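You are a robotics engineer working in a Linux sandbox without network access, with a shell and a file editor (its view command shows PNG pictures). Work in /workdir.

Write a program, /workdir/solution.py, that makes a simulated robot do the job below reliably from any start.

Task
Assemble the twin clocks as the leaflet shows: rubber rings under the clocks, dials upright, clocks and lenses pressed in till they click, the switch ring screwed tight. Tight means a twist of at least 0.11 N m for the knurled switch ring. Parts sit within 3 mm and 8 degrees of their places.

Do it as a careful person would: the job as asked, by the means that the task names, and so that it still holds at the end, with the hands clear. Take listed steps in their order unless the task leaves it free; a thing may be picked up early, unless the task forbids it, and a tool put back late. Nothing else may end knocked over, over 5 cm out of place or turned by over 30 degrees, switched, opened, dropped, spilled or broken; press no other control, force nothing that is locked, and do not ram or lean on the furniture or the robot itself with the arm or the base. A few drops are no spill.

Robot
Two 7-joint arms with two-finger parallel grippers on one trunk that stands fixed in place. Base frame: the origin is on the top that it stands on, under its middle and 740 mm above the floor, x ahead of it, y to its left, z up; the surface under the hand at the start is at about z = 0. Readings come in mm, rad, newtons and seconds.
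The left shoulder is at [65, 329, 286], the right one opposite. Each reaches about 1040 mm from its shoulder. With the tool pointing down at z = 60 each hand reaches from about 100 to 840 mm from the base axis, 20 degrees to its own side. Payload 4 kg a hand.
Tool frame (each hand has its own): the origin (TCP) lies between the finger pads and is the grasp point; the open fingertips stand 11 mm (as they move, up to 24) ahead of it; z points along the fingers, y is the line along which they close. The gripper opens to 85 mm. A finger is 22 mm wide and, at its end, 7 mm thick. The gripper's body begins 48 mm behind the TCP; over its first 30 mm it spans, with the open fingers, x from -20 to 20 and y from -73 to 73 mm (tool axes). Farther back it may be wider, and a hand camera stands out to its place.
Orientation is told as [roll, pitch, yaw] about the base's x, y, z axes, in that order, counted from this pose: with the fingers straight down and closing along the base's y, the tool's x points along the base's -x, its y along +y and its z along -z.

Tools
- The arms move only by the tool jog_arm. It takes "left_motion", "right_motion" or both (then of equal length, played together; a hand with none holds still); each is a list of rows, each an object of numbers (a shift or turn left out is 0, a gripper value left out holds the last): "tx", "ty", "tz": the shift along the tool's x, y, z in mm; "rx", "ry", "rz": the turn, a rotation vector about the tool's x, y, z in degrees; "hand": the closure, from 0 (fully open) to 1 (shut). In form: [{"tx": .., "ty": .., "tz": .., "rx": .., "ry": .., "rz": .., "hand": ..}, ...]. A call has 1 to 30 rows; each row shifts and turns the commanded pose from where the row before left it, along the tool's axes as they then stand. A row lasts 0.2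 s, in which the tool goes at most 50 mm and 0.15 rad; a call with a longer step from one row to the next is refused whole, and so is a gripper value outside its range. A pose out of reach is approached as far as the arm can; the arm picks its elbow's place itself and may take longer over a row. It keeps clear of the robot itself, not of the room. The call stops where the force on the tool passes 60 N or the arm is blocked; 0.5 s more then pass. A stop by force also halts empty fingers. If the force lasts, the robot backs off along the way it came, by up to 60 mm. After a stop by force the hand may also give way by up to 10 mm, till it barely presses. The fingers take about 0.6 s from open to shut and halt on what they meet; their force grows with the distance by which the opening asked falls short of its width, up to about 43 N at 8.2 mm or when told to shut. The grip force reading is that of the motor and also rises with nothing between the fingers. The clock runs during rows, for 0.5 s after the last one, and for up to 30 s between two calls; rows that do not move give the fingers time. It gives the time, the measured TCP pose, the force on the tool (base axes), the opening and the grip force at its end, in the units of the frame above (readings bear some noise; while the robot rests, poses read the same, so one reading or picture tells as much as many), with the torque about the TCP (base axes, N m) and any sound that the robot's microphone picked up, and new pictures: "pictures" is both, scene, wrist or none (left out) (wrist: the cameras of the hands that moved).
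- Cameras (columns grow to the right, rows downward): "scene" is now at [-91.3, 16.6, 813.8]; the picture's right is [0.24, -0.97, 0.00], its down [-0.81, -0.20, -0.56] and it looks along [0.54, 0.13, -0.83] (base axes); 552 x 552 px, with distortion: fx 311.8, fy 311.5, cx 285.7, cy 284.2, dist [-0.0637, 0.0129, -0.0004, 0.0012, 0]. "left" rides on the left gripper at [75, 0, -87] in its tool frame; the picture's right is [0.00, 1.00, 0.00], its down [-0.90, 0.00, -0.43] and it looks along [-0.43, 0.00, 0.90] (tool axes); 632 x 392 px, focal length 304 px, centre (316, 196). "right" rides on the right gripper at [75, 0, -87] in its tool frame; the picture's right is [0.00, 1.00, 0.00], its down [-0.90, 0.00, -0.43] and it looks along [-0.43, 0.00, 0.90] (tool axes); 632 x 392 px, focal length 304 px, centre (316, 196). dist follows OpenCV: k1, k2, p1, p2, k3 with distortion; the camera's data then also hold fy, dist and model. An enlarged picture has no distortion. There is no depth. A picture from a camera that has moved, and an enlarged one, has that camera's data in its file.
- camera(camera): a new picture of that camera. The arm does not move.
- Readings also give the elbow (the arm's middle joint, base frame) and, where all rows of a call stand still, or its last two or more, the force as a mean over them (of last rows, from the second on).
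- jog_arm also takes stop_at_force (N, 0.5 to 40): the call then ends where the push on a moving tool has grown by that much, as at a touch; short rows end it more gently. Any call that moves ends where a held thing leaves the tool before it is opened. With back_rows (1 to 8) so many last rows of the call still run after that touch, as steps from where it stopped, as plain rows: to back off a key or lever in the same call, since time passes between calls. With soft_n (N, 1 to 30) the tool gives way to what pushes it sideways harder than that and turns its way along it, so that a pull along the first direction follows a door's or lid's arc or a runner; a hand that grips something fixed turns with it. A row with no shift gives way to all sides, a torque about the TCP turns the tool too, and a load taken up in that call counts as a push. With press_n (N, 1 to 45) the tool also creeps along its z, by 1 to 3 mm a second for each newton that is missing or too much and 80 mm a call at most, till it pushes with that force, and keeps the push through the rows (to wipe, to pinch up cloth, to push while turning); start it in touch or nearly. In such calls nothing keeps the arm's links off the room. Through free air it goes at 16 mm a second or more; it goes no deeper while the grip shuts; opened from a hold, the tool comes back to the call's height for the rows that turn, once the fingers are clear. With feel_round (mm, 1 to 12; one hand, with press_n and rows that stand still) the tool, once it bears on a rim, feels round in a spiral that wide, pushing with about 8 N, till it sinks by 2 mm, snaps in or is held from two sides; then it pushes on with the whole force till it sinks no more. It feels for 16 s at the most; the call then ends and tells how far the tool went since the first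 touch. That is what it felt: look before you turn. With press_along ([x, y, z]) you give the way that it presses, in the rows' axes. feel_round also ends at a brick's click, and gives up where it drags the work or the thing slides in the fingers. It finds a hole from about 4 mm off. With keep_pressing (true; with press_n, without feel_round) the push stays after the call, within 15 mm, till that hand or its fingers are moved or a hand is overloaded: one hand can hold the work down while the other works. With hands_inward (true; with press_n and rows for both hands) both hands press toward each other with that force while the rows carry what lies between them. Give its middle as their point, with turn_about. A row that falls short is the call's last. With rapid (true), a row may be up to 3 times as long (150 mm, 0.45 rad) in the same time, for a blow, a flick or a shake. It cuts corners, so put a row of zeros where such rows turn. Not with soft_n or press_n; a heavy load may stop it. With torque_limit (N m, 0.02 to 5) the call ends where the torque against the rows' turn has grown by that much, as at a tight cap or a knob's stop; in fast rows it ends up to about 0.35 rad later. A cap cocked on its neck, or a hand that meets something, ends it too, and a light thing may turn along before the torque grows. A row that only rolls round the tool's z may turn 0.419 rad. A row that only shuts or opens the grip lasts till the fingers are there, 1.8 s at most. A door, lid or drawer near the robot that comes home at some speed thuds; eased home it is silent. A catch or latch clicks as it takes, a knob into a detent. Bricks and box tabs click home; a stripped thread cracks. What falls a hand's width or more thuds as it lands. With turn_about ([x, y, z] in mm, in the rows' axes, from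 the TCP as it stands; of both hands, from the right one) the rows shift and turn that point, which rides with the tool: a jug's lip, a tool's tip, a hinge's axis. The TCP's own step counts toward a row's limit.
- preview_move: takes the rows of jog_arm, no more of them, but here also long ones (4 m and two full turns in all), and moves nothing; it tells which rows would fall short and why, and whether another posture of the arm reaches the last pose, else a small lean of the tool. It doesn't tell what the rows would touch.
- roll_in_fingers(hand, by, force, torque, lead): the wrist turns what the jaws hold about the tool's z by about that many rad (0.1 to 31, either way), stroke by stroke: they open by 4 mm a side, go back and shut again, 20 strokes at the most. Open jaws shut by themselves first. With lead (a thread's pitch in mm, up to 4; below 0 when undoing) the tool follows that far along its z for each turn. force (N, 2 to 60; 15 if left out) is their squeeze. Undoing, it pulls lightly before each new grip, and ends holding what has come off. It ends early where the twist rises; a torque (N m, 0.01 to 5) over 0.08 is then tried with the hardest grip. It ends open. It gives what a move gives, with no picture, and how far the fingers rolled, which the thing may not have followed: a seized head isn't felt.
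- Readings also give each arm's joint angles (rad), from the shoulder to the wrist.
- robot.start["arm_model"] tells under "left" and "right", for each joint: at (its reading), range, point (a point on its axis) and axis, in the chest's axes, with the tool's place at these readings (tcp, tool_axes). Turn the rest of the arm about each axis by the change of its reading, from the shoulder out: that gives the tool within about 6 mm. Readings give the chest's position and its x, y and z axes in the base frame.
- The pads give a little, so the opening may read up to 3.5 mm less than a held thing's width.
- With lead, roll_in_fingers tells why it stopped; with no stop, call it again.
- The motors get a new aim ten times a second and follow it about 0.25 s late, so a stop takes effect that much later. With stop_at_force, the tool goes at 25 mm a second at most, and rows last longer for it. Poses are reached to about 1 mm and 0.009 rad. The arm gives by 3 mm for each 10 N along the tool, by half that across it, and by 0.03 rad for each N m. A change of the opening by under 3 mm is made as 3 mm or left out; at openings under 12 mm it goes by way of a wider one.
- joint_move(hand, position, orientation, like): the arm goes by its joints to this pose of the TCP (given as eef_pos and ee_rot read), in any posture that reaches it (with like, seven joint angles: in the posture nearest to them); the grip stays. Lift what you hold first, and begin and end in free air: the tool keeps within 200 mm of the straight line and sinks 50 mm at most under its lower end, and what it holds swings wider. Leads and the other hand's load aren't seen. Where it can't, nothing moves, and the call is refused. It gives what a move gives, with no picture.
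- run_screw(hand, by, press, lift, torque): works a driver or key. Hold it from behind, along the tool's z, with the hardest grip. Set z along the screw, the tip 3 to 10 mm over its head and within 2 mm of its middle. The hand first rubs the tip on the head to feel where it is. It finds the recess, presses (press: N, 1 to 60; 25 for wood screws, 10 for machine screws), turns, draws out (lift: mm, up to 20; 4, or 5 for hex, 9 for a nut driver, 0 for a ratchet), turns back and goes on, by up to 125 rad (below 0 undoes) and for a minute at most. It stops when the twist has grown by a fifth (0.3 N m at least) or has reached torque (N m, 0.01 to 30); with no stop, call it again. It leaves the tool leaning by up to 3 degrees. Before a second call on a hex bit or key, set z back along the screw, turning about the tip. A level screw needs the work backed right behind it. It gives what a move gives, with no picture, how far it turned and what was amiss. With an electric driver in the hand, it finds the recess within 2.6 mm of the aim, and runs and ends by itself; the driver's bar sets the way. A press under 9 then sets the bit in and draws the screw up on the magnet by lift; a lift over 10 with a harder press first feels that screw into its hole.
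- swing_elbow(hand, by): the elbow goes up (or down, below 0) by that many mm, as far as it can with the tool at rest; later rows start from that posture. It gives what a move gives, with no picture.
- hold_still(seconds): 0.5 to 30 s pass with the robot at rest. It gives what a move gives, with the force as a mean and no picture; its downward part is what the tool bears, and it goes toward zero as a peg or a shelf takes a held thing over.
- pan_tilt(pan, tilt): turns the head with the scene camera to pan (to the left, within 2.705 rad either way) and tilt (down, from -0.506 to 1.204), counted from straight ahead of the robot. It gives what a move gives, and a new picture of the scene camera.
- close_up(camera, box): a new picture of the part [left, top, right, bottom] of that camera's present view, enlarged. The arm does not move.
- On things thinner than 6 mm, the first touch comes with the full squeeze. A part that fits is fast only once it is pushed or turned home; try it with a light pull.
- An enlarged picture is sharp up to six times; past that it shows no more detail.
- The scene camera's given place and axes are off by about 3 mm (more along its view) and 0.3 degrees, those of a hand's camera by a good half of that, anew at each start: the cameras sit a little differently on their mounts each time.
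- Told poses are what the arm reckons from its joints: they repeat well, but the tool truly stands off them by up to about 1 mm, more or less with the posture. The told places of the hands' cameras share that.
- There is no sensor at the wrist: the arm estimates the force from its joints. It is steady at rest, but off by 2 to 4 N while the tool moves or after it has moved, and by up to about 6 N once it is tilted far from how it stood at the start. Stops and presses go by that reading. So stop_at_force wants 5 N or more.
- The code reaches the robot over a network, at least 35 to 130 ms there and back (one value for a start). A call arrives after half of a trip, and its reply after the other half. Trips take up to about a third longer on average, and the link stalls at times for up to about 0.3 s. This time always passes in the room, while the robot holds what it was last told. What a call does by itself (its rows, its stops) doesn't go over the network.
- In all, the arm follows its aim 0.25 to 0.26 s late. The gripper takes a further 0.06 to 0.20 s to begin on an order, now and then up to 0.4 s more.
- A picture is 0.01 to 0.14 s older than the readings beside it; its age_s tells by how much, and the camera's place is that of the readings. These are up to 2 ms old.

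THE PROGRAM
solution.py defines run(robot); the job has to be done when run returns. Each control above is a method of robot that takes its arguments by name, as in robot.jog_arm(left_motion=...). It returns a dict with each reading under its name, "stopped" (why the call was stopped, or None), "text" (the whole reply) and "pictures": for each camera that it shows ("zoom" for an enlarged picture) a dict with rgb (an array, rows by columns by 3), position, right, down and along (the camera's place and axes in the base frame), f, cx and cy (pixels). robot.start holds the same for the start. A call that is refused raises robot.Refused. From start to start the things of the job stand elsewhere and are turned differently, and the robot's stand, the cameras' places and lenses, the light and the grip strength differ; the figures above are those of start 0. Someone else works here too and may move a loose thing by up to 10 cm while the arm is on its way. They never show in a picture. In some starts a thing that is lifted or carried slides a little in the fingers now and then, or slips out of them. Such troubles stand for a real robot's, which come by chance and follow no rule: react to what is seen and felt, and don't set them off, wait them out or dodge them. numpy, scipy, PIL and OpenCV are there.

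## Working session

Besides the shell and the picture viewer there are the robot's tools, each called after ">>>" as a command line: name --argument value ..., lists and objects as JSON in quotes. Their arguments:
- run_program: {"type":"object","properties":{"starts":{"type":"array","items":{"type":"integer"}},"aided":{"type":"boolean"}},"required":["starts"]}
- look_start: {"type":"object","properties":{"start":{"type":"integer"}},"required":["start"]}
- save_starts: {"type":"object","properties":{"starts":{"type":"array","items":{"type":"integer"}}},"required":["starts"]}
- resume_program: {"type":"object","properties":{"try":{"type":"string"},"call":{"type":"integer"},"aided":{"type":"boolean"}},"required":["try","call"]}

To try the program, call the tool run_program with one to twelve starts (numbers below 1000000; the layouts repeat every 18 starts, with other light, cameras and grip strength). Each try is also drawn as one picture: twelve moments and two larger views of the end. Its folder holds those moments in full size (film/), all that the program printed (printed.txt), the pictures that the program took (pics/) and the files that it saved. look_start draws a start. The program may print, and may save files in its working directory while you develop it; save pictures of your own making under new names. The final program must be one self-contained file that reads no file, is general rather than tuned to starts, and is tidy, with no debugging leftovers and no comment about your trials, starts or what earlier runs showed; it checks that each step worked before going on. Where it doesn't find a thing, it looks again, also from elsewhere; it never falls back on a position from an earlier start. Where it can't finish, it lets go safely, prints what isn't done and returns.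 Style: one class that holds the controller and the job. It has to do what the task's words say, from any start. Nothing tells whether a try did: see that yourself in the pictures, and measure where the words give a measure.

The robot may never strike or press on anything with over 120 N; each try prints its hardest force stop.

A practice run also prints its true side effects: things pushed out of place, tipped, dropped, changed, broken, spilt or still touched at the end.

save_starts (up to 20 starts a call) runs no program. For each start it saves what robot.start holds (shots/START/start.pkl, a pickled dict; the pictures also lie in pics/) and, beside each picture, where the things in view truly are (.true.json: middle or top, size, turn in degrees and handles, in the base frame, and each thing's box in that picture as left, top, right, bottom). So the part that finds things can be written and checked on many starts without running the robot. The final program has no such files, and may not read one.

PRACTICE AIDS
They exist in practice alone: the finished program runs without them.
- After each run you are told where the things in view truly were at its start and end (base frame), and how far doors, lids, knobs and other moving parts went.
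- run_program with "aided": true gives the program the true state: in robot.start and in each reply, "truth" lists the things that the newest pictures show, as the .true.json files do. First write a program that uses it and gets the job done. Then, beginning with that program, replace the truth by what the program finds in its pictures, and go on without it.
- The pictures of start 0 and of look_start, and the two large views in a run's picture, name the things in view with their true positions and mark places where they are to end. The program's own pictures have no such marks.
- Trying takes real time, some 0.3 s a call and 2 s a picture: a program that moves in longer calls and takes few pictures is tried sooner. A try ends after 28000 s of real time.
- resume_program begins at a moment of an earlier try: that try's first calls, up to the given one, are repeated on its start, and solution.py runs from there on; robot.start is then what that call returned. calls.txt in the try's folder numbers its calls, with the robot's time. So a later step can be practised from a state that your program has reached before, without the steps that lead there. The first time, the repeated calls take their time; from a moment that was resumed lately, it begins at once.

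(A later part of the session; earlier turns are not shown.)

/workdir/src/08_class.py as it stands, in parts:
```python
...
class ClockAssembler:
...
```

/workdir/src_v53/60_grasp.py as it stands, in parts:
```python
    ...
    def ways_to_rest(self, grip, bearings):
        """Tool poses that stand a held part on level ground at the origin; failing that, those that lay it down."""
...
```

```bash
cd /workdir; sed -n 5,70p runs/055_start90028/log.txt | cut -c1-250; tail -12 runs/055_start90028/joints.txt; cat src/10_motion.py
```

```text
----- green lens 43.6
survey [-0.01  0.02 -0.  ] 0.91
examine green lens [210.91 190.38  41.  ] -> [210.31 189.73  30.  ] [ 0. -0.  1.] [0.7  0.46 0.69 0.29]
board [270.02  -0.55   0.  ] housing [268.66  -0.26   0.  ]
options 24 ['r0.0', 'r0.0', 'r0.0', 'r0.0']
grasp right [ 0.    0.   24.36] [ 0.  0. -1.] tool z [-0.  0. -1.] x [-0.45  0.89  0.  ] 34.6 0.0
confirm [ 0.9  -0.39 -0.  ] [0.81 0.43] 0.2
closed 16.8 28.7 [-1.3, 0.5, 1.8]
      HEARD right 1 [] [386.7 -16.1 164.4] ['heard: thud'] thud
Setback DROP green lens pick [387. -17. 140.] housing [118. -17. 140.]
Setback LANDED []
Setback: injected 
recover width 0.0 [386.7 -16.1 164.4] []
----- green lens 76.9
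survey [ 0.    0.04 -0.  ] 0.91
examine green lens [410.96 -12.85  11.  ] -> [413.23 -11.26  11.97] [ 0.31  0.24 -0.92] [0.69 0.29 0.72 0.32 0.72 0.01]
board [270.02  -0.55   0.  ] housing [268.66  -0.26   0.  ]
options 0 []
options 20 ['l6.6', 'l6.7', 'r7.1', 'l7.3']
grasp left [-4.75  0.   19.19] [-0.5   0.    0.87] tool z [-0.1  -0.07 -0.99] x [-0.79 -0.6   0.12] 34.6 6.61
confirm [-0.01  0.02  0.  ] [0.45 0.12] 0.02
closed 18.1 29.1 [-0.1, 1.1, 0.8]
width 18.1
width 18.1
in hand [ 0.   -0.21  0.01] [0.23 0.16] lower [-0.14 -0.    2.65] 0.29
Setback: there is no place in reach to set the green lens down 
recover width 18.1 [419.3  -6.  126.2] []
----- green lens 123.4
survey [-0.01  0.04 -0.  ] 0.91
width 18.1
in hand [-0.19 -0.42 -0.13] [0.57 0.23] lower [-0.22 -0.05  2.85] 0.35
Setback: there is no place in reach to set the green lens down 
recover width 18.1 [349.8 560.1 182.1] []
----- green lens 132.0
survey [-0.01  0.02 -0.  ] 0.91
width 18.1
in hand [-0.27 -0.31 -0.09] [0.59 0.23] lower [-0.17 -0.03  2.91] 0.31
Setback: there is no place in reach to set the green lens down 
recover width 18.1 [349.8 560.1 182.1] []
----- green lens 136.2
survey [-0.01  0.02 -0.  ] 0.91
width 18.1
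in hand [-0.27 -0.31 -0.12] [0.59 0.23] lower [-0.06 -0.02  2.78] 0.31
Setback: there is no place in reach to set the green lens down 
recover width 18.1 [349.8 560.1 182.1] []
----- green lens 139.8
survey [-0.    0.03 -0.  ] 0.91
width 18.1
in hand [-0.33 -0.27 -0.12] [0.59 0.23] lower [-0.19 -0.02  2.83] 0.31
Setback: there is no place in reach to set the green lens down 
recover width 18.1 [349.8 560.1 182.1] []
----- green lens 143.5
survey [-0.    0.02 -0.  ] 0.91
width 18.1
in hand [-0.33 -0.28 -0.13] [0.6  0.23] lower [-0.18 -0.03  2.79] 0.3
Setback: there is no place in reach to set the green lens down 
recover width 18.1 [349.8 560.1 182.1] []
----- green lens 146.9
survey [-0.    0.02 -0.  ] 0.91
width 18.1
in hand [-0.32 -0.28 -0.14] [0.6  0.22] lower [-1.   -0.02  1.56] 0.65
Setback: there is no place in reach to set the green lens down 
recover width 18.1 [349.8 560.1 182.1] []
----- switch ring 150.4
survey [ 0.    0.03 -0.  ] 0.91
width 18.1
111.6 l 1 [419.  -7. 115.] [-0.09 -0.07 -0.99] 37 [ 0.29  0.76 -0.67  1.58  0.4   0.97  1.45] [339. 255. 592.]
115.5 l 2 [410. -13.  32.] [-0.09 -0.07 -0.99] 37 [ 0.34  0.89 -0.59  1.66  0.48  0.77  1.39] [367. 228. 555.]
117.0 l 1 [410. -13.  32.] [-0.1  -0.08 -0.99] 37 [ 0.34  0.89 -0.6   1.65  0.48  0.78  1.4 ] [369. 229. 553.]
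118.0 l 2 [411. -12.  44.] [-0.09 -0.07 -0.99] 37 [ 0.34  0.87 -0.6   1.65  0.47  0.81  1.39] [362. 230. 561.]
119.7 l 5 [419.  -6. 126.] [-0.09 -0.07 -0.99] 37 [ 0.28  0.75 -0.68  1.57  0.39  1.    1.46] [335. 259. 597.]
123.4 l 3 [424.  -2. 186.] [-0.09 -0.08 -0.99] 37 [ 0.24  0.68 -0.73  1.49  0.34  1.14  1.5 ] [314. 275. 617.]
128.2 l 19 [350. 560. 182.] [-0.  0. -1.] 70 [-1.05  0.35 -0.49  1.93  0.21  0.91  2.37] [124. 454. 683.]
247.1 l 4 [350. 559.  31.] [-0.  0. -1.] 70 [-0.89  0.65 -0.3   2.1   0.44  0.45  2.16] [214. 529. 623.]
248.5 l 6 [350. 559.  31.] [-0.  0. -1.] 70 [-0.89  0.65 -0.3   2.1   0.44  0.45  2.16] [214. 529. 623.]
249.5 l 1 [350. 559.  31.] [-0.  0. -1.] 70 [-0.89  0.65 -0.3   2.1   0.44  0.45  2.16] [214. 529. 623.]
250.9 l 4 [349. 559. 107.] [-0.    0.01 -1.  ] 70 [-0.99  0.48 -0.44  2.04  0.33  0.68  2.26] [160. 496. 659.]
252.1 l 2 [351. 560. 180.] [ 0. -0. -1.] 70 [-1.08  0.35 -0.52  1.93  0.22  0.91  2.37] [123. 459. 681.]
    # ------------------------------------------------------------------ arms

    def pose(self, hand):
        rotation = Rotation.from_euler("xyz", self.state[hand + "_ee_rot"]).as_matrix()
        return np.array(self.state[hand + "_eef_pos"], float), rotation @ TOOL_DOWN

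    def width(self, hand):
        return self.state[hand + "_width"]

    def jog(self, hand, rows, **options):
        """Moves a hand, and listens for a part that snaps in or pops out again."""
        self.state = self.robot.jog_arm(**{hand + "_motion": rows}, **options)
        sounds = " ".join(line for line in self.state["text"].splitlines() if line.startswith("heard"))
        self.clicked = (self.clicked or "snap" in sounds) and "pop" not in sounds
        return self.state

    def open_to(self, hand, width):
        self.jog(hand, [{"hand": float(np.clip(1 - width / FULL_OPENING, 0, 1))}])

    @staticmethod
    def line(start, end, step=45.0, long_way=False):
        """Poses from start (left out) to end, straight, in steps that one row may take."""
        (p0, r0), (p1, r1) = start, end
        lean = Rotation.from_matrix(swing(UP, r0.T @ r1[:, 2]))
        rest = lean.as_matrix().T @ r0.T @ r1
        spin = np.arctan2(rest[1, 0], rest[0, 0])
        if long_way:
            spin -= np.copysign(2 * np.pi, spin)
        angle = np.hypot(lean.magnitude(), spin)
        count = max(1, int(np.ceil(max(np.linalg.norm(p1 - p0) / step, angle / 0.14) - 1e-6)))
        return [(p0 + (p1 - p0) * t, r0 @ turn(lean.as_rotvec(), t) @ turn(UP, spin * t))
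                for t in np.arange(1, count + 1) / count]

    def rows(self, hand, path):
        rows = []
        for (p0, r0), (p1, r1) in zip([self.pose(hand)] + path, path):
            step = np.r_[r0.T @ (p1 - p0), Rotation.from_matrix(r0.T @ r1).as_rotvec() / DEG]
            rows.append(dict(zip(("tx", "ty", "tz", "rx", "ry", "rz"), map(float, step))))
        return rows

    def shortfall(self, hand, path):
        """What the robot objects to in a path; empty if all of it is in reach."""
        keep = np.unique(np.linspace(0, len(path) - 1, min(len(path), 30)).round().astype(int))
        try:
            reply = self.robot.preview_move(**{hand + "_motion": self.rows(hand, [path[i] for i in keep])})
        except self.robot.Refused as refusal:
            return str(refusal)
        return reply["text"] if "fall short" in reply["text"] else ""

    def follow(self, hand, path, **options):
        """Runs along a path; tells whether the robot stopped on the way."""
        rows = self.rows(hand, [pose for a, b in zip([self.pose(hand)] + path, path) for pose in self.line(a, b, 48)])
        for first in range(0, len(rows), 30):
            if self.jog(hand, rows[first:first + 30], **options)["stopped"]:
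                return True
        return False

    def glide(self, hand, path):
        """Runs along a path on which nothing should be met."""
        if self.follow(hand, path):
            raise Setback(f"the {hand} arm was stopped on its way: {self.state['stopped']}")

    def move(self, hand, position, rotation=None, step=45.0, **options):
        start = self.pose(hand)
        end = (np.asarray(position, float), start[1] if rotation is None else rotation)
        return self.follow(hand, self.line(start, end, step), **options)

    def feel_towards(self, hand, position, rotation, step=45.0):
        """Goes on till a touch stops the tool twice at one place; tells how far short it ends."""
        touched = None
        for force in (8, 10, 10, 10):
            stopped = self.move(hand, position, rotation, step, stop_at_force=force)
            here = self.pose(hand)[0]
            if stopped: log("   touch", here - position, self.state[hand + "_contact_force"], self.state["stopped"][:150])  # DEBUG
            if "left the tool" in (self.state["stopped"] or ""):
                raise Setback("the part has slipped out of the fingers")
            if not stopped or touched is not None and np.linalg.norm(here - touched) < 1:
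                break
            touched, step = here, 2.0
        return float(np.linalg.norm(here - position))

    def forward(self, hand, joints):
        """Tool pose, joint axes and points on them for some joint angles."""
        model = self.robot.start["arm_model"][hand]
        rotation, shift = np.eye(3), np.array(self.robot.start["chest position"], float)
        axes, points = [], []
        for axis, point, angle in zip(np.array(model["axis"]), np.array(model["point"]), joints - model["at"]):
            axes.append(rotation @ axis)
            points.append(rotation @ point + shift)
            rotation = rotation @ cv2.Rodrigues(unit(axis) * angle)[0]
            shift = points[-1] - rotation @ point
        tool = rotation @ np.array(model["tool_axes"]).T
        return rotation @ model["tcp"] + shift, tool, np.array(axes), np.array(points)

    def postures(self, hand, position, rotation):
        """Joint angles that reach a pose, those with a high elbow and far from their ends first."""
        low, high = np.array(self.robot.start["arm_model"][hand]["range"]).T
        found = []
        for shoulder, bend, wrist in itertools.product((0.0, 0.8, 1.8), (0.8, -0.8), (-1.5, 1.5)):
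            joints = np.array([shoulder, 0.3, 0.0, 1.9, 0.0, bend, wrist])
            for count in range(60):
                tcp, tool, axes, points = self.forward(hand, joints)
                error = np.r_[(position - tcp) / 300, cv2.Rodrigues(rotation @ tool.T)[0].ravel()]
                jacobian = np.vstack([np.cross(axes, tcp - points).T / 300, axes.T])
                inverse = jacobian.T @ np.linalg.inv(jacobian @ jacobian.T + 2e-3 * np.eye(6))
                wish = -((2 * joints - low - high) / (high - low)) ** 5
                wish[:3] += np.cross(axes[:3], points[3] - points[:3])[:, 2] / 1200
                change = inverse @ error + (np.eye(7) - inverse @ jacobian) @ wish * (count < 50) * 0.4
                joints = np.clip(joints + change * min(1, 0.4 / (np.abs(change).max() + 1e-9)), low, high)
            room = np.minimum(joints - low, high - joints)[[0, 1, 2, 4, 5, 6]].min()
            if np.linalg.norm(error) < 0.015 and points[3][2] > 280:
                found.append((min(room, 0.9) + points[3][2] / 600, joints))
        return [joints for _, joints in sorted(found, key=lambda entry: -entry[0])]

    @staticmethod
    def reach_margin(hand, position, rotation):
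        """A quick guess, in mm, of how well the arm's links can take up a pose."""
        wrist = position - WRIST_TO_TCP * rotation[:, 2] - SHOULDER[hand]
        distance = np.linalg.norm(wrist)
        margin = min(distance - 250, 722 - distance)
        if margin < 0:
            return margin
        along = (UPPER_ARM ** 2 - FOREARM ** 2 + distance ** 2) / (2 * distance)
        side = unit(np.cross(wrist, UP + 1e-6))
        swivel = np.linspace(-1.1, 1.1, 7)[:, None]
        outward = np.cos(swivel) * np.cross(side, wrist / distance) + np.sin(swivel) * side
        elbows = wrist / distance * along + outward * np.sqrt(UPPER_ARM ** 2 - along ** 2)
        bend = np.arccos(np.clip((wrist - elbows) @ rotation[:, 2] / FOREARM, -1, 1)).min()
        return min(margin, (1.95 - bend) * 200)

    @staticmethod
    def finger_points(width):
        """Points on the outside of both pads, in the tool's frame."""
        return np.array([(x, side * (width / 2 + depth), tip_reach(width) - back)
                         for x in np.linspace(-PAD_HALF_WIDTH, PAD_HALF_WIDTH, 5) for side in (1, -1)
                         for back, thickness in FINGER_THICKNESS.items() for depth in (0, thickness)])

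    @staticmethod
    def finger_hulls(width):
        """Convex bodies, in the tool's frame, that hold the fingers."""
        tip = tip_reach(width)
        pad, knuckle = [(12, 8, tip + 1), (12, 11, tip - 38)], [(15, 14, tip - 36), (21, 34, -48)]
        return [np.array([(x, side * (width / 2 + y), z) for half, out, z in piece
                          for x in (-half, half) for y in (-0.5, out)])
                for side in (1, -1) for piece in (pad, knuckle)]

    @staticmethod
    def hand_points(width):
        """Points on the outside of the knuckles, the hand, its camera and the wrist."""
        tip = tip_reach(width)
        knuckles = [(x * half, y * (width / 2 + out), z)
                    for half, out, z in ((14, 12, tip - 38), (14, 22, tip - 55), (20, 31, -48), (20, 31, -78))
                    for x in (-1, 0, 1) for y in (-1, -0.5, 0, 0.5, 1)]
        wrist = [point for back in (*range(80, 152, 9), *range(152, 330, 24)) for point in
                 circle(0, 0, -back, np.interp(back, (80, 145, 320), (38, 47, 55)), 24 if back < 152 else 12)]
        camera = list(itertools.product((55, 90), (-22, 0, 22), (-75, -110)))
        camera += list(itertools.product((78,), (-46, 0, 46), (-145, -175)))
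        return np.array(knuckles + wrist + camera, float)

    @staticmethod
    def load_points(grip):
        return SHAPES[grip.name].corners[::3] @ swing(UP, grip.axis).T * 1.05 + grip.centre

    def tool_points(self, width, grip=None):
        load = [self.load_points(grip)] if grip else []
        return np.vstack([self.finger_points(width), self.hand_points(width)] + load)

    def holding(self, hand):
        return self.grip if self.grip and self.grip.hand == hand else None

    def height_at(self, points, heights=None):
        cells = ((points[..., :2] - MAP_ORIGIN) / MAP_CELL).round().astype(int)
        cells = np.clip(cells, 0, np.array(MAP_SHAPE) - 1)
        return (self.heights if heights is None else heights)[cells[..., 0], cells[..., 1]]

    def clearance(self, path, points, heights):
        """The least room, along a path, of some tool points over a map."""
        world = np.concatenate([points @ rotation.T + position for position, rotation in path])
        return float((world[:, 2] - self.height_at(world, heights)).min())

    def headroom(self, path):
        """The least room, along a path, between the wrist and the wall or the shelf on it."""
        wrists = np.array([position - WRIST_TO_TCP * rotation[:, 2] for position, rotation in path])
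        room = np.maximum(SHELF_FRONT - wrists[:, 0], SHELF_UNDERSIDE - wrists[:, 2])
        if self.board is not None:
            room = np.minimum(room, WALL_BEHIND_BOARD - (wrists - [*self.board[:2], 0]) @ heading(self.board[2]))
        return float(room.min() - WRIST_RADIUS)

    def round_the_housing(self, first, last, step, long_way):
        """Like a line, but bent so that what is carried does not hang over the housing's recesses."""
        path = self.line(first, last, 0.7 * step, long_way)
        start, end = (complex(*(position[:2] - self.housing[:2])) for position, _ in (first, last))
        shares = np.arange(1, len(path) + 1) / len(path)
        spots = start * (end / start) ** shares
        spots *= np.maximum(1, SKIRTING_RADIUS * np.sqrt(np.abs(np.sin(np.pi * shares))) / np.abs(spots))
        return [(np.r_[self.housing[:2] + [spot.real, spot.imag], position[2]], rotation)
                for spot, (position, rotation) in zip(spots, path)]

    def by_the_lane(self, first, last, step, long_way):
        """Like a line, but along the open lane with the tool upright."""
        lane = [(np.r_[OPEN_LANE, p[1:]], swing(r[:, 2], -UP) @ r) for p, r in (first, last)]
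        return self.line(first, lane[0], step) + self.line(*lane, step, long_way) + self.line(lane[1], last, step)

    def routes(self, hand, goal):
        """Ways through free air to a pose, the best first."""
        start, load = self.pose(hand), self.holding(hand)
        points = self.tool_points(self.width(hand), load)
        step = 30.0 if load else 45.0
        ways = [self.round_the_housing] * bool(load) + [self.line, self.by_the_lane]
        for way, long_way in itertools.product(ways, (False, True)):
            for level in (0, 130, 160, 195, 240, 300):
                first, last = ((np.r_[p[:2], max(p[2], level)], r) for p, r in (start, goal))
                across = way(first, last, step, long_way)
                if (self.clearance(across, points, self.airspace) >= HEADWAY
                        and self.headroom([first] + across) >= min(self.headroom([start]), 0) - 4):
                    rise = self.line(start, first, step) if first[0][2] > start[0][2] else []
                    sink = self.line(last, goal, step) if last[0][2] > goal[0][2] else []
                    yield rise + across + sink
                    break

    def change_posture(self, hand, goal):
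        """High over the bench, goes by the joints into a posture that suits the goal."""
        postures = self.postures(hand, *goal)[:2]
        position = self.pose(hand)[0]
        if not postures:
            return
        self.move(hand, np.r_[position[:2], max(position[2], 190)])
        self.move(hand, [290, position[1], 230])
        if self.pose(hand)[0][2] < 200 or self.pose(hand)[0][0] > 330:
            return
        stage = [290 + min(0, WRIST_TO_TCP * goal[1][0, 2]) / 2, goal[0][1], 240]
        angles = Rotation.from_matrix(turn(UP, 1e-4) @ turn([1, 0, 0], 1e-4) @ goal[1] @ TOOL_DOWN).as_euler("xyz")
        for joints in postures:
            try:
                self.state = self.robot.joint_move(hand=hand, position=list(map(float, stage)),
                                                   orientation=angles.tolist(), like=joints.tolist())
                return
            except self.robot.Refused:
                log("joint move refused")
                continue

    def travel(self, hand, position, rotation, then=(), insist=True):
        """Goes through free air to a pose from which the poses in `then` are in reach too."""
        goal = (np.asarray(position, float), rotation)
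        onward = [pose for a, b in zip([goal, *then], then) for pose in self.line(a, b)]
        for changed in (False, True):
            objections = []
            for path in self.routes(hand, goal):
                objections.append(self.shortfall(hand, path + onward))
                if not objections[-1]:
                    self.glide(hand, path)
                    return True
                if "no clear posture" in objections[-1]:
                    return False
            if changed or not insist or not objections:
                return False
            self.change_posture(hand, goal)

    def park(self, hand):
        """Takes a hand out to its side, unfolding a shoulder that has gone over the top."""
        goal = (PARKING[hand], turn(UP, SIDE[hand] * 70 * DEG) @ TOOL_DOWN)
        if np.linalg.norm(self.pose(hand)[0] - goal[0]) > 30:
            if max(self.state[hand + "_joint angles"][:2]) < 0:
                self.change_posture(hand, goal)
                log("unfold", hand, self.state[hand + "_joint angles"])
            if not self.travel(hand, *goal):
                position = self.pose(hand)[0]
                self.move(hand, [OPEN_LANE, position[1], max(position[2], 200)])

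    def use(self, hand):
        """Clears the bench for one hand."""
        self.park("left" if hand == "right" else "right")
```

```bash
cd /workdir; awk '/^----- switch/{p=1} /^----- rubber/{p=0} p' runs/055_start90014/log.txt | grep -v "objection\|face\|^board\|options\|HEARD\|no route" | cut -c1-165 | head -100
```

```text
----- switch ring 228.2
survey [ 0.1  -0.85 -0.01] 0.91
examine switch ring [ 216.02 -130.91   25.  ] -> [ 215.46 -129.94   23.  ] [-0. -0.  1.] [0.79 0.45 0.39 0.38]
grasp left [ 0.    0.   20.41] [ 0.  0. -1.] tool z [ 0.  0. -1.] x [-0.45 -0.89 -0.  ] 48 0.75
confirm [-0.13  0.11  0.  ] [0.76 0.44] 0.19
closed 32.0 40.0 [-1.1, -0.7, 0.5]
Setback DROP switch ring pick [374.  93. 133.] housing [106.  42. 133.]
Setback LANDED []
Setback: injected 
recover width 0.0 [374.4  93.3 153.3] []
----- switch ring 261.7
survey [ 0.1  -0.85 -0.01] 0.91
examine switch ring [415.66  76.88   3.  ] -> [396.3   86.89   9.05] [-0.27 -0.08  0.96] [0.63 0.46 0.5  0.4  0.62 0.42]
rake left [396.3  57.   27.1] [ 0. 60.  0.] False [ 0.  0. -1.] [-0. -1.  0.]
   touch [1.1 0.6 3.1] [0.2, 0.4, 0.2] stopped in row 2 (left hand): the force on the tool changed by as much as was asked; the commanded pose now lies on the row's 
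   touch [  0.3 -61.9   0. ] [3.2, 1.7, 2.4] stopped in row 3 (left hand): the force on the tool changed by as much as was asked; the commanded pose now lies on the 
   touch [ -0.2 -60.5   0.1] [0.2, 1.0, 0.4] stopped in row 4 (left hand): the force on the tool changed by as much as was asked; the commanded pose now lies on the 
   touch [  0.6 -59.3   0.7] [-1.4, -0.3, -0.5] stopped in row 5 (left hand): the force on the tool changed by as much as was asked; the commanded pose now lies on t
   touch [  0.4 -57.6   1.2] [-1.9, -0.2, -0.7] stopped in row 5 (left hand): the force on the tool changed by as much as was asked; the commanded pose now lies on t
raked [397.5  56.2  30.3]
----- switch ring 305.3
survey [0.14 0.42 0.01] 0.91
examine switch ring [327.57  75.92 105.  ] -> [334.36  79.92  77.03] [ 0.58 -0.81  0.01] [0.23 0.4  0.45 0.38 0.2  0.46]
examine switch ring [310.91  73.34 132.2 ] -> [304.73  83.95  96.06] [-0.58 -0.81 -0.02] [0.28 0.42 0.18 0.45 0.23 0.42]
examine switch ring [274.77 111.72  69.  ] -> [280.08  97.3   80.38] [-0.97 -0.26  0.02] [0.2  0.36 0.14 0.38 0.2  0.45]
examine switch ring [260.33 107.79  97.28] -> [284.14  90.26  89.45] [0.93 0.38 0.02] [0.28 0.39 0.21 0.37 0.19 0.43]
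examine switch ring [325.39  21.02 105.  ] -> [301.7    9.57 102.98] [-0.7   0.39  0.6 ] [0.22 0.44 0.3  0.41 0.26 0.39]
examine switch ring [308.74  20.58 132.32] -> [312.03  13.02 112.71] [-0.27  0.76  0.59] [0.37 0.39 0.2  0.26 0.15 0.38]
examine switch ring [396.3  146.89   9.14] -> [420.21 137.31  12.72] [ 0.15 -0.99 -0.01] [0.6  0.35 0.64 0.37 0.01 0.36]
examine switch ring [186.27 291.26  31.  ] -> [188.79 296.66  49.32] [0.   0.77 0.63] [0.51 0.   0.08 0.01]
examine switch ring [210.38 194.64  39.  ] -> [190.72 198.34  41.85] [ 1.   -0.   -0.09] [0.21 0.   0.44 0.  ]
examine switch ring [228.4 535.9  13. ] -> [216.98 556.08  17.08] [-0.95  0.31  0.02] [0.01 0.   0.01 0.  ]
survey [0.12 0.41 0.01] 0.91
examine switch ring [339.93  49.11  77.  ] -> [317.68  30.76  77.89] [ 0.01  1.   -0.03] [0.25 0.4  0.22 0.46 0.39 0.36]
examine switch ring [421.72  76.18   5.  ] -> [425.46  95.78  34.82] [ 1.   -0.04 -0.04] [0.24 0.41 0.18 0.39 0.39 0.39]
examine switch ring [426.23  30.22   5.  ] -> [432.23   0.11  20.14] [-1.    0.01  0.03] [0.48 0.34 0.5  0.37 0.15 0.45]
grasp right [ 8.    0.   20.41] [-0.94  0.   -0.34] tool z [ 0.32  0.24 -0.92] x [ 0.95 -0.09  0.31] 48 8.88
confirm [ 0.08 -0.37 -0.27] [0.4  0.37] 0.0
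   touch [-1.11 -0.18  3.66] [-0.7, -1.0, 0.4] stopped in row 2 (right hand): the force on the tool changed by as much as was asked; the commanded pose now lies on t
   touch [-1.41  0.52  3.46] [-1.6, -1.3, 0.7] stopped in row 2 (right hand): the force on the tool changed by as much as was asked; the commanded pose now lies on t
   touch [-1.51 -0.28  3.36] [1.3, -0.8, -1.3] stopped in row 2 (right hand): the force on the tool changed by as much as was asked; the commanded pose now lies on t
   touch [-0.71 -0.68  3.66] [2.5, -0.4, 3.0] stopped in row 2 (right hand): the force on the tool changed by as much as was asked; the commanded pose now lies on th
closed 0.0 31.8 [2.7, -0.3, 3.5]
Setback: the fingers did not close on the switch ring 
----- switch ring 453.6
survey [0.11 0.42 0.01] 0.91
examine switch ring [457.83 -42.08  49.  ] -> [455.39 -20.99  57.59] [-1.    0.06 -0.01] [0.18 0.45 0.25 0.39 0.38 0.37]
examine switch ring [441.9   71.96  45.  ] -> [431.89  92.32  37.93] [ 0.96  0.28 -0.01] [0.34 0.37 0.23 0.34 0.3  0.39]
examine switch ring [430.12 141.63  35.  ] -> [438.38 143.13  29.28] [ 0.28 -0.96 -0.09] [0.02 0.49 0.15 0.41 0.63 0.36]
examine switch ring [ 476.27 -146.17   67.  ] -> [ 492.83 -155.42   81.6 ] [-1.   -0.03  0.06] [0.37 0.47 0.27 0.34 0.56 0.38]
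examine switch ring [ 456.8  -140.89   91.84] -> [ 479.78 -152.8   101.89] [-1.   -0.09 -0.04] [0.02 0.33 0.41 0.37 0.45 0.44]
examine switch ring [ 495.29 -201.81   95.  ] -> [ 501.33 -213.57   82.86] [-1.   -0.01  0.04] [0.24 0.43 0.66 0.39 0.5  0.44]
examine switch ring [ 475.21 -194.66  118.87] -> [ 495.68 -213.55   92.42] [-0.78 -0.24  0.58] [0.62 0.45 0.41 0.35 0.35 0.4 ]
rake right [ 491.73 -209.58  133.8 ] [-60.   0.   0.] True [-0.15  0.27 -0.95] [0.02 0.96 0.27]
press 7 {} [ 490.7 -208.9  128. ] [ -8.88  15.41 -91.16] [0.5, -0.1, 4.9] []
raked [ 429.7 -209.8   95.4]
----- switch ring 542.0
survey [0.1  0.42 0.01] 0.92
examine switch ring [ 463.23 -103.79   49.  ] -> [472.66 -96.06  68.88] [ 0.57  0.82 -0.  ] [0.11 0.44 0.27 0.43 0.09 0.43]
examine switch ring [449.04   9.01  49.  ] -> [439.12   4.43  19.23] [-1.    0.04  0.05] [0.51 0.37 0.27 0.33 0.2  0.49]
examine switch ring [426.18  41.2    3.  ] -> [429.26  52.53  14.81] [ 0.86  0.5  -0.01] [0.16 0.45 0.17 0.32 0.36 0.36]
examine switch ring [457.49  71.17  73.  ] -> [443.99  54.05  44.86] [-0.93 -0.36 -0.  ] [0.25 0.4  0.26 0.38 0.21 0.45]
examine switch ring [438.11  69.03  98.37] -> [451.1   82.78 101.13] [-0.95 -0.3  -0.01] [0.22 0.44 0.25 0.33 0.2  0.4 ]
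examine switch ring [439.48  97.35  41.  ] -> [420.44 100.29  10.17] [ 1.   -0.03  0.04] [0.35 0.38 0.46 0.37 0.21 0.36]
examine switch ring [511.   480.48   7.  ] -> [531.35 485.58  34.79] [ 1.   -0.    0.02] [0.11 0.42 0.05 0.23 0.57 0.3 ]
examine switch ring [186.3  291.36  31.  ] -> [183.35 293.95  36.55] [ 0.2  -0.78  0.59] [0.19 0.01 0.23 0.  ]
examine switch ring [210.4  194.72  39.  ] -> [210.44 193.97  23.49] [0.21 0.24 0.95] [0.27 0.   0.19 0.  ]
survey [0.1  0.44 0.01] 0.92
examine switch ring [338.54  48.9   77.  ] -> [329.    66.02  88.47] [ 0.29 -0.96  0.02] [0.06 0.39 0.48 0.36 0.12 0.44]
examine switch ring [443.79  80.77  45.  ] -> [430.25  98.31  36.  ] [ 1.   -0.02  0.04] [0.29 0.38 0.35 0.41 0.22 0.35]
examine switch ring [460.4  -57.39  51.  ] -> [455.65 -27.09  42.32] [ 1.   -0.    0.03] [0.49 0.36 0.4  0.37 0.26 0.4 ]
examine switch ring [195.23 435.43   5.  ] -> [187.91 452.51  12.45] [-0.58 -0.81 -0.03] [0.01 0.   0.01 0.  ]
examine switch ring [ 54.04 465.96   5.  ] -> [ 54.98 484.06  16.03] [-0.55  0.62  0.55] [0.01 0.   0.   0.  ]
examine switch ring [234.83 537.47   5.  ] -> [214.64 542.16  23.68] [-0.31  0.95 -0.03] [0.01 0.   0.01 0.  ]
examine switch ring [350.49 114.43 107.  ] -> [333.4   97.09 107.93] [ 0.72 -0.36  0.59] [0.22 0.41 0.18 0.46 0.27 0.39]
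examine switch ring [499.33 154.06 113.  ] -> [515.63 165.64  70.11] [-0.  1.  0.] [0.09 0.38 0.14 0.48]
examine switch ring [399.55  91.11   7.  ] -> [396.14  91.03   5.  ] [0. 0. 1.] [0.58 0.46 0.78 0.45]
rake right [396.14  63.44  27.1 ] [ 0. 60.  0.] False [ 0.  0. -1.] [-1.  0.  0.]
raked [396.2 120.   27.1]
----- switch ring 813.0
survey [0.11 0.45 0.01] 0.93
examine switch ring [423.28  80.83  13.  ] -> [434.13  93.8   27.44] [-1.  0.  0.] [0.2  0.43 0.43 0.35 0.27 0.36]
examine switch ring [439.44  96.32  45.  ] -> [450.5   77.2   40.04] [-1.    0.06  0.  ] [0.45 0.36 0.3  0.37 0.08 0.43]
examine switch ring [460.06  91.38  83.  ] -> [460.08  93.98  80.93] [ 1.   -0.03  0.02] [0.23 0.38 0.39 0.39 0.18 0.34]
examine switch ring [440.48  88.53 108.15] -> [457.17  90.6   75.79] [-1.   -0.05  0.05] [0.26 0.36 0.34 0.33 0.47 0.36]
examine switch ring [451.34  54.12  61.  ] -> [457.68  60.57  73.63] [0.97 0.26 0.01] [0.42 0.39 0.2  0.37 0.27 0.4 ]
examine switch ring [396.14 151.03   5.  ] -> [395.16 148.03   5.  ] [0. 0. 1.] [0.79 0.45 0.59 0.45]
rake left [395.54 122.69  29.84] [15.53 57.96  0.  ] False [-0.15 -0.27 -0.95] [-0.24 -0.92  0.3 ]
   touch [ 3.66  6.71 21.86] [-1.1, 1.0, -0.6] stopped in row 2 (left hand): the force on the tool changed by as much as was asked; the commanded pose now lies on th
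   touch [ 1.96  4.81 15.26] [-0.5, 0.9, 1.0] stopped in row 6 (left hand): the force on the tool changed by as much as was asked; the commanded pose now lies on the
raked [411.  177.7  29.2]
----- switch ring 903.7
survey [0.11 0.45 0.01] 0.93
examine switch ring [404.71 205.7    7.  ] -> [403.39 206.7    5.  ] [ 0. -0.  1.] [0.65 0.45 0.68 0.45]
grasp right [-8.    0.   21.91] [-0.64  0.    0.77] tool z [ 0.64  0.03 -0.77] x [0.77 0.03 0.64] 48 7.58
confirm [-1.05  0.1  -0.  ] [0.65 0.54] 0.11
closed 30.8 39.9 [-0.5, 0.1, -0.3]
width 30.8
width 30.8
in hand [ 0.4  -0.27  0.3 ] [0.56 0.56] lower [-0.74 -0.07  2.14] 1.08
```

```bash
cd /workdir; sed -n 328,365p src/60_grasp.py; sed -n 1,8p src/70_job.py; cd dev; python - <<'E'
from off import *
A=ClockAssembler(Fake)
for d in (0,1,2,3):
  for x in (-4.75,-5.5,-4):
    g=Record(name='green lens',centre=np.array([x,0,19.19-d]),axis=np.array([-0.5,0,0.866]),width=17.6)
    W=A.ways_to_rest(g,[0]); print(d,x,len(W),[(round(w.cost,1),round(w.position[2],1),w.rotation[:,2].round(2)) for w in sorted(W,key=lambda w:w.cost)[:2]])
E
```

```text
    def look_in_hand(self):
        """Corrects the held part's pose in the tool's frame by a picture, and notes if it has slid too far."""
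        grip = self.grip
        self.check_grip()
        position, rotation = self.pose(grip.hand)
        centre = position + rotation @ grip.centre
        view = self.close_up(grip.hand, centre, SHAPES[grip.name].size + 12)
        fit = self.held_pose(grip.name, view, centre, rotation @ grip.axis, rotation)
        save("inhand", view, self, fit)
        truly(self, grip.name, centre, rotation)
        if fit.scores[0, 0] < 0.25 or not grip.for_fitting and KIND[grip.name] == "lens":
            grip.for_fitting = False
            return
        grip.centre, grip.axis = (fit.centre - position) @ rotation, fit.axis @ rotation
        grip.for_fitting &= angle_between(grip.axis, -UP) < 10 * DEG and abs(grip.centre[0]) < 8
        if grip.needle is not None:
            needle, clarity, _ = self.read_dial([view], fit)
            log("needle in hand", angle_between(needle @ rotation, grip.needle) / DEG, clarity)
            grip.needle = needle @ rotation if clarity > 0.2 else grip.needle

    def let_go(self, spare):
        """Opens the fingers and draws them back along the tool."""
        hand, grip = self.grip.hand, self.grip
        position, rotation = self.pose(hand)
        self.last_seen[grip.name] = position + rotation @ grip.centre
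        self.open_to(hand, grip.width + spare)
        self.grip = None
        self.withdraw(hand)

    def withdraw(self, hand):
        """Draws a hand back along its fingers; the robot may stop once as a thing leaves them."""
        position, rotation = self.pose(hand)
        points = self.tool_points(self.width(hand), self.holding(hand))
        clear = self.hover(position, rotation, points, -rotation[:, 2])
        if self.move(hand, clear, rotation, 20):
            self.glide(hand, self.line(self.pose(hand), (clear, rotation), 20))

    def free_spots(self, name, tolerance):
    # --------------------------------------------------------------- fitting

    def seat_centre(self, seat, foot=None):
        height = (seat.foot if foot is None else foot) + SHAPES[seat.part].height / 2
        return self.placed(self.housing, [*seat.at, height])

    @staticmethod
    def beneath(seat):
0 -4.75 1 [(np.float64(5.4), np.float64(27.1), array([ 0.64,  0.  , -0.77]))]
0 -5.5 0 []
0 -4 1 [(np.float64(5.3), np.float64(27.1), array([ 0.64,  0.  , -0.77]))]
1 -4.75 0 []
1 -5.5 0 []
1 -4 0 []
2 -4.75 0 []
2 -5.5 0 []
2 -4 0 []
3 -4.75 0 []
3 -5.5 0 []
3 -4 0 []
```

```bash
cd /workdir; ls src; wc -l src/*; cat src/55_search.py; cat src/90_debug.py
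```

```text
00_head.py
05_helpers.py
06_models.py
08_class.py
10_motion.py
20_camera.py
30_vision.py
40_bench.py
42_setup.py
45_survey.py
50_parts.py
55_search.py
60_grasp.py
70_job.py
90_debug.py
    43 src/00_head.py
    71 src/05_helpers.py
   126 src/06_models.py
    24 src/08_class.py
   273 src/10_motion.py
   107 src/20_camera.py
   136 src/30_vision.py
    43 src/40_bench.py
   115 src/42_setup.py
    61 src/45_survey.py
   154 src/50_parts.py
   162 src/55_search.py
   439 src/60_grasp.py
   325 src/70_job.py
   116 src/90_debug.py
  2195 total
    def ease(self, hand, position, rotation=TOOL_DOWN):
        """How easily, up to 1, a hand reaches a pose; below 0 if it does not."""
        return min(self.reach_margin(hand, position, rotation) / 100, 1)

    def hands_for(self, point):
        return sorted(HANDS, key=lambda hand: -self.ease(hand, point + 60 * UP) - 1e-4 * SIDE[hand] * (point[1] - 200))

    def two_views(self, point, radius, hands):
        for hand in hands:
            self.use(hand)
            views = self.look_at(hand, point, radius)
            views += self.look_at(hand, point, radius, views) if views else []
            if len(views) == 2:
                return views
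        return []

    @staticmethod
    def upright(part):
        return angle_between(part.axis, UP) < 7 * DEG

    @staticmethod
    def plausible(part):
        edges, shades = part.scores.mean(0)
        if KIND[part.name] == "lens" and part.axis[2] > -0.5 and shades < 0.15:
            return False
        return edges > 0.36 and part.score > 0.6

    @staticmethod
    def body(part):
        return SHAPES[part.name].corners @ swing(UP, part.axis).T + part.centre

    def sunken(self, part, seat):
        """Whether a pose would put a part deeper into the housing than it can go."""
        corners, miss = self.body(part), part.centre - self.seat_centre(seat)
        if part.axis[2] < 0.8 and np.mean(corners[:, 2] < self.height_at(corners) - 8) > 0.4:
            return True
        return np.linalg.norm(miss[:2]) < 12 and miss[2] < -5

    def settled(self, part):
        """Puts a part that lies all but on the ground right onto it."""
        corners = self.body(part)
        lowest = corners[corners[:, 2].argmin()]
        gap = lowest[2] - self.height_at(lowest)
        if abs(gap) < 2.5 and lowest[2] < 30:
            part.centre = part.centre - gap * UP
        return part

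    def examine(self, seat, point):
        """The pose of a seat's part near a point, from close by; None if it is not there."""
        name = seat.part
        radius = SHAPES[name].size + 14
        levels = {0.0, BOARD_TOP, *self.height_at(point + circle(0, 0, 0, 10, 4)).tolist()}
        if np.linalg.norm(point - self.seat_centre(seat)) < 25:
            levels = {seat.foot + 1.5, seat.mouth}
        levels = [level for level in levels if abs(level + SHAPES[name].height / 2 - point[2]) < 45]
        views = self.two_views(point, radius, self.hands_for(point))
        if not views or not levels:
            return None
        part = self.recognise(name, views, point, 20, levels)
        if part.score > 0.45 and not (self.upright(part) and self.plausible(part)):
            views += self.look_at(views[0].camera, part.centre, radius, views)
            part = self.recognise(name, views, part.centre, 12, levels)
        log("examine", name, point, "->", part.centre, part.axis, part.scores.ravel())
        if not self.plausible(part) or self.sunken(part, seat):
            return None
        part = self.settled(part)
        part.views, part.needle = views, None
        if name == "switch ring":
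            part.axis = self.ring_topside(views, part)
        if KIND[name] == "clock" and self.upright(part):
            part.needle, clarity, identity = self.read_dial(views, part)
            log("dial", np.arctan2(*part.needle[1::-1]) / DEG, clarity, identity)
            if clarity < 0.08 or identity != name:
                return None
        return part

    def wide_views(self, hand):
        """Pictures of one half of the bench from a raised hand."""
        self.use(hand)
        views, side = [], SIDE[hand]
        for x, y, z, yaw in ((200, 130, 420, 0), (270, 100, 400, 90)):
            rotation = turn(UP, side * yaw * DEG) @ TOOL_DOWN
            if self.travel(hand, [x, self.board[1] + side * y, z] - rotation @ CAMERA_AT, rotation):
                views.append(self.picture(hand))
        self.park(hand)
        return views

    def candidates(self, name, views, on_housing=False, strictness=1.0):
        """Points worth a closer look for a part, the likeliest first."""
        points = []
        for sign in SIGNS[name]:
            found = [spot for view in views for spot in self.sightings(view, sign, on_housing)
                     if spot.score > sign[-1] * strictness]
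            dial = {"black clock": 0.3, "white clock": -0.1}.get(name, 0)
            points += [spot.point for spot in sorted(found, key=lambda spot: -spot.score - dial * spot.darkness)]
        return points

    def changes(self, name, near, earlier, on_housing):
        """Points where something has turned up since an earlier overview: on the ground, and propped higher."""
        shape, points, blocking = SHAPES[name], [], self.blocking(on_housing, leaflet_margin=110)
        for before, now in zip(earlier, self.overview):
            change = np.linalg.norm(cv2.GaussianBlur(self.log_colour(now) - self.log_colour(before), None, 1.2), axis=2)
            new = (change > 0.2) * self.shade(now, "taken") * self.masked(now, blocking).seen > 0.5
            patches = cv2.morphologyEx(new.astype(np.uint8), cv2.MORPH_CLOSE, np.ones((7, 7), np.uint8))
            _, _, stats, middles = cv2.connectedComponentsWithStats(patches)
            for area, pixel in zip(stats[1:, cv2.CC_STAT_AREA], middles[1:]):
                point = self.grounded(now, pixel, min(shape.radius, shape.height / 2))
                if area * (np.linalg.norm(point - now.position) / now.focal) ** 2 > 0.2 * shape.area:
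                    points.append(point)
        for point in sorted(points, key=lambda point: np.linalg.norm(point - near))[:6]:
            yield point
            if point[2] > 60:
                yield point + 32 * unit(self.head_view.position - point)

    def blind_spots(self, name, near):
        """Points where the housing would hide much of a part from the head, the nearest to some place first."""
        steps = np.arange(-135, 136, 30)
        ground = self.placed(self.housing, lattice(steps, steps, [0]))
        ground[:, 2] = self.height_at(ground)
        eyes = ground + 200 * unit(self.head_view.position * [1, 1, 0.6] - ground)
        hidden = [point + SHAPES[name].size / 2 * UP for point, eye in zip(ground, eyes)
                  if point[2] < 30 and not self.in_sight(eye, point, 12)]
        return sorted(hidden, key=lambda point: np.linalg.norm(point - near))

    def leads(self, seat):
        """Ever less likely places to look for a part."""
        name, views = seat.part, list(self.overview)
        last, home = self.last_seen.get(name), self.seat_centre(seat)
        if seat.label in self.begun or last is not None and np.linalg.norm((last - home)[:2]) < 35:
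            yield home
        likely = self.candidates(name, views)[:3]
        if last is not None:
            yield from (point for point in likely if np.linalg.norm(point - last) < 120)
            yield from self.changes(name, last, self.past_overviews[-1], on_housing=True)
            yield last
        yield from likely
        self.survey()
        yield from self.candidates(name, self.overview)[:4]
        if self.past_overviews:
            yield from self.changes(name, home, self.past_overviews[0], on_housing=False)
        for hand in HANDS:
            views += self.wide_views(hand)
            yield from self.candidates(name, views[-2:])[:4]
        yield from self.candidates(name, views, on_housing=True)[:4]
        yield home
        yield from self.blind_spots(name, home if last is None else last)
        self.survey()
        views += [self.head_zoom(x, y) for x in (-150, 130) for y in (-400, 0, 400)]
        yield from self.candidates(name, views, strictness=0.5)[:8]

    def find(self, seat):
        """A seat's part; not the twin that is fitted, nor, for one round, one that no hand could get at."""
        tried = [self.seat_centre(other) for other in self.fitted if KIND[other.part] == KIND[seat.part]]
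        shunned, self.dead_ends = tried + self.dead_ends, []
        for point in self.leads(seat):
            if all(np.linalg.norm(point - other) > 16 for other in tried):
                tried.append(point)
                part = self.examine(seat, point)
                if part and all(np.linalg.norm(part.centre - other) > 9 for other in shunned):
                    return part
        raise Setback(f"no {seat.part} is to be seen")



np.set_printoptions(precision=2, suppress=True, linewidth=200)
COUNT = [0]
LOG = open('log.txt', 'w')
def log(*a):
    print(*[round(float(x), 2) if isinstance(x, (float, np.floating)) else x for x in a], file=LOG, flush=True)
def brief(reply):
    return [l[:230] for l in reply["text"].splitlines() if any(k in l for k in ("heard", "stopped", "first touch", "rolled"))]
def save(tag, view, A, what):
    import pickle
    COUNT[0] += 1
    pickle.dump((view, what), open("%03d_%s.pkl" % (COUNT[0], tag), "wb"))
NAMES = {'green lamp lens': 'green lens', 'orange lamp lens': 'orange lens', 'blue lamp lens': 'blue lens', 'rubber mounting ring': 'rubber ring',
         'knurled switch ring': 'switch ring', 'black speedometer': 'black clock', 'white rev counter': 'white clock'}
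def _enlarged(self, camera, box):
    reply = self.robot.close_up(camera=camera, box=[int(round(edge)) for edge in box])
    self.truth = reply.get("truth") or []
    return self.view(camera, reply["pictures"]["zoom"])
ClockAssembler.enlarged = _enlarged
def truly(A, name, centre, rotation):
    for t in A.truth:
        if NAMES.get(t["name"]) == name and np.linalg.norm(t["centre"] - centre) < 40:
            log("   TRUE", (t["centre"] - centre) @ rotation, "tilt", t["tilt"], "yaw", t["yaw"])
_shortfall = ClockAssembler.shortfall
def _logged(self, hand, path):
    text = _shortfall(self, hand, path)
    if text:
        log("   objection", hand, path[-1][0].round(), path[-1][1][:, 2], path[-1][1][:, 0], " ".join(text.split())[:260])
    return text
ClockAssembler.shortfall = _logged
_routes = ClockAssembler.routes
def _r(self, hand, goal):
    n = 0
    for path in _routes(self, hand, goal):
        n += 1
        yield path
    if not n:
        log("   no route", hand, goal[0], goal[1][:, 2], goal[1][:, 0], "from", self.pose(hand)[0])
ClockAssembler.routes = _r

def trace(e):
    import traceback
    return traceback.format_exc() if isinstance(e, (ValueError, cv2.error)) else ""
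JL = open('joints.txt', 'w')
_jog = ClockAssembler.jog
def _j(self, hand, rows, **o):
    r = _jog(self, hand, rows, **o)
    p, R = self.pose(hand)
    if "heard" in r["text"]: log("      HEARD", hand, len(rows), list(o), p, brief(r), r.get("heard"))
    print(round(r["clock"], 1), hand[0], len(rows), p.round(), R[:, 2], round(np.arctan2(-R[1, 0], -R[0, 0]) / DEG), np.array(r[hand + "_joint angles"]), np.array(r[hand + "_elbow"]).round(), file=JL, flush=True)
    return r
ClockAssembler.jog = _j

PRESET, LAST = 0, 0
if PRESET or LAST:
    _init = ClockAssembler.__init__
    def _i(self, robot):
        _init(self, robot)
        self.fitted = SEATS[:PRESET]; self.begun.add(SEATS[PRESET].label)
    ClockAssembler.__init__ = _i
    SEATS = SEATS[:LAST or 8]


DROPS, TRENCH, ONLY = 1, True, ""
if DROPS: SEATS = [SEATS[0]] + SEATS[3:6]
if DROPS: ROUNDS_PER_SEAT, TIME_ALLOWED = 8, 1100
if DROPS:
    import sys as _sys
    _rng = np.random.default_rng()
    _plan = {}
    _glide, _advance = ClockAssembler.glide, ClockAssembler.advance
    def _a(self, seat):
        self.seat_now = seat.label
        _plan.setdefault(seat.label, _rng.choice(["pick", "travel", "enter"], p=[0.15, 0.8, 0.05]) if _rng.random() < DROPS and ONLY in seat.part else None)
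        return _advance(self, seat)
    def _g(self, hand, path):
        caller = _sys._getframe(1).f_code.co_name
        outer = _sys._getframe(2).f_code.co_name
        if TRENCH and caller == "pick" and self.holding(hand) and _plan.get(self.seat_now):
            _glide(self, hand, path)
            R = self.pose(hand)[1]
            spot = self.placed(self.housing, [_rng.uniform(85, 120) + SHAPES[self.grip.name].radius, _rng.uniform(-85, 85), 128 + SHAPES[self.grip.name].height / 2])
            if self.travel(hand, spot - R @ self.grip.centre, R):
                _plan[self.seat_now] = "pick"
                path = [self.pose(hand)]
            else: return
        elif TRENCH: return _glide(self, hand, path)
        if self.holding(hand) and _plan.get(self.seat_now) == caller and outer != "park":
            _plan[self.seat_now] = None
            dense = [pose for a, b in zip([self.pose(hand)] + path, path) for pose in self.line(a, b, 48)]
            k = len(dense) - 1 if caller == "pick" else int(_rng.integers(len(dense)))
            if k: self.follow(hand, dense[:k])
            rows = self.rows(hand, dense[k:k + 2])
            rows[0]["hand"] = float(np.clip(1 - (self.grip.width + 8) / FULL_OPENING, 0, 1))
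            self.jog(hand, rows)
            p, R = self.pose(hand)
            log("Setback DROP", self.grip.name, caller, (p + R @ self.grip.centre).round(), "housing", ((p + R @ self.grip.centre - [*self.housing[:2], 0]) @ turn(UP, self.housing[2])).round())
            self.jog(hand, [{"hand": 1.0}])
            t = [t for t in self.robot.camera(camera="scene").get("truth") or [] if NAMES.get(t["name"]) == self.grip.name]
            log("Setback LANDED", [(np.round(x["centre"]).tolist(), x["tilt"]) for x in t])
            raise Setback("injected")
        return _glide(self, hand, path)
    ClockAssembler.glide, ClockAssembler.advance = _g, _a

_fetch = ClockAssembler.fetch
def _f(self, seat, part):
    import pickle
    COUNT[0] += 1
    keep = {k: v for k, v in vars(self).items() if k not in ("robot", "state")}
    keep["state"] = {k: v for k, v in self.state.items() if k != "pictures"}
    if COUNT[0] < 6: pickle.dump((keep, seat, part), open("%03d_fetch.pk2" % COUNT[0], "wb"))
    log("board", self.board, "housing", self.housing)
    return _fetch(self, seat, part)
ClockAssembler.fetch = _f
ROUNDS_PER_SEAT = 4 if LAST == 1 else ROUNDS_PER_SEAT
```

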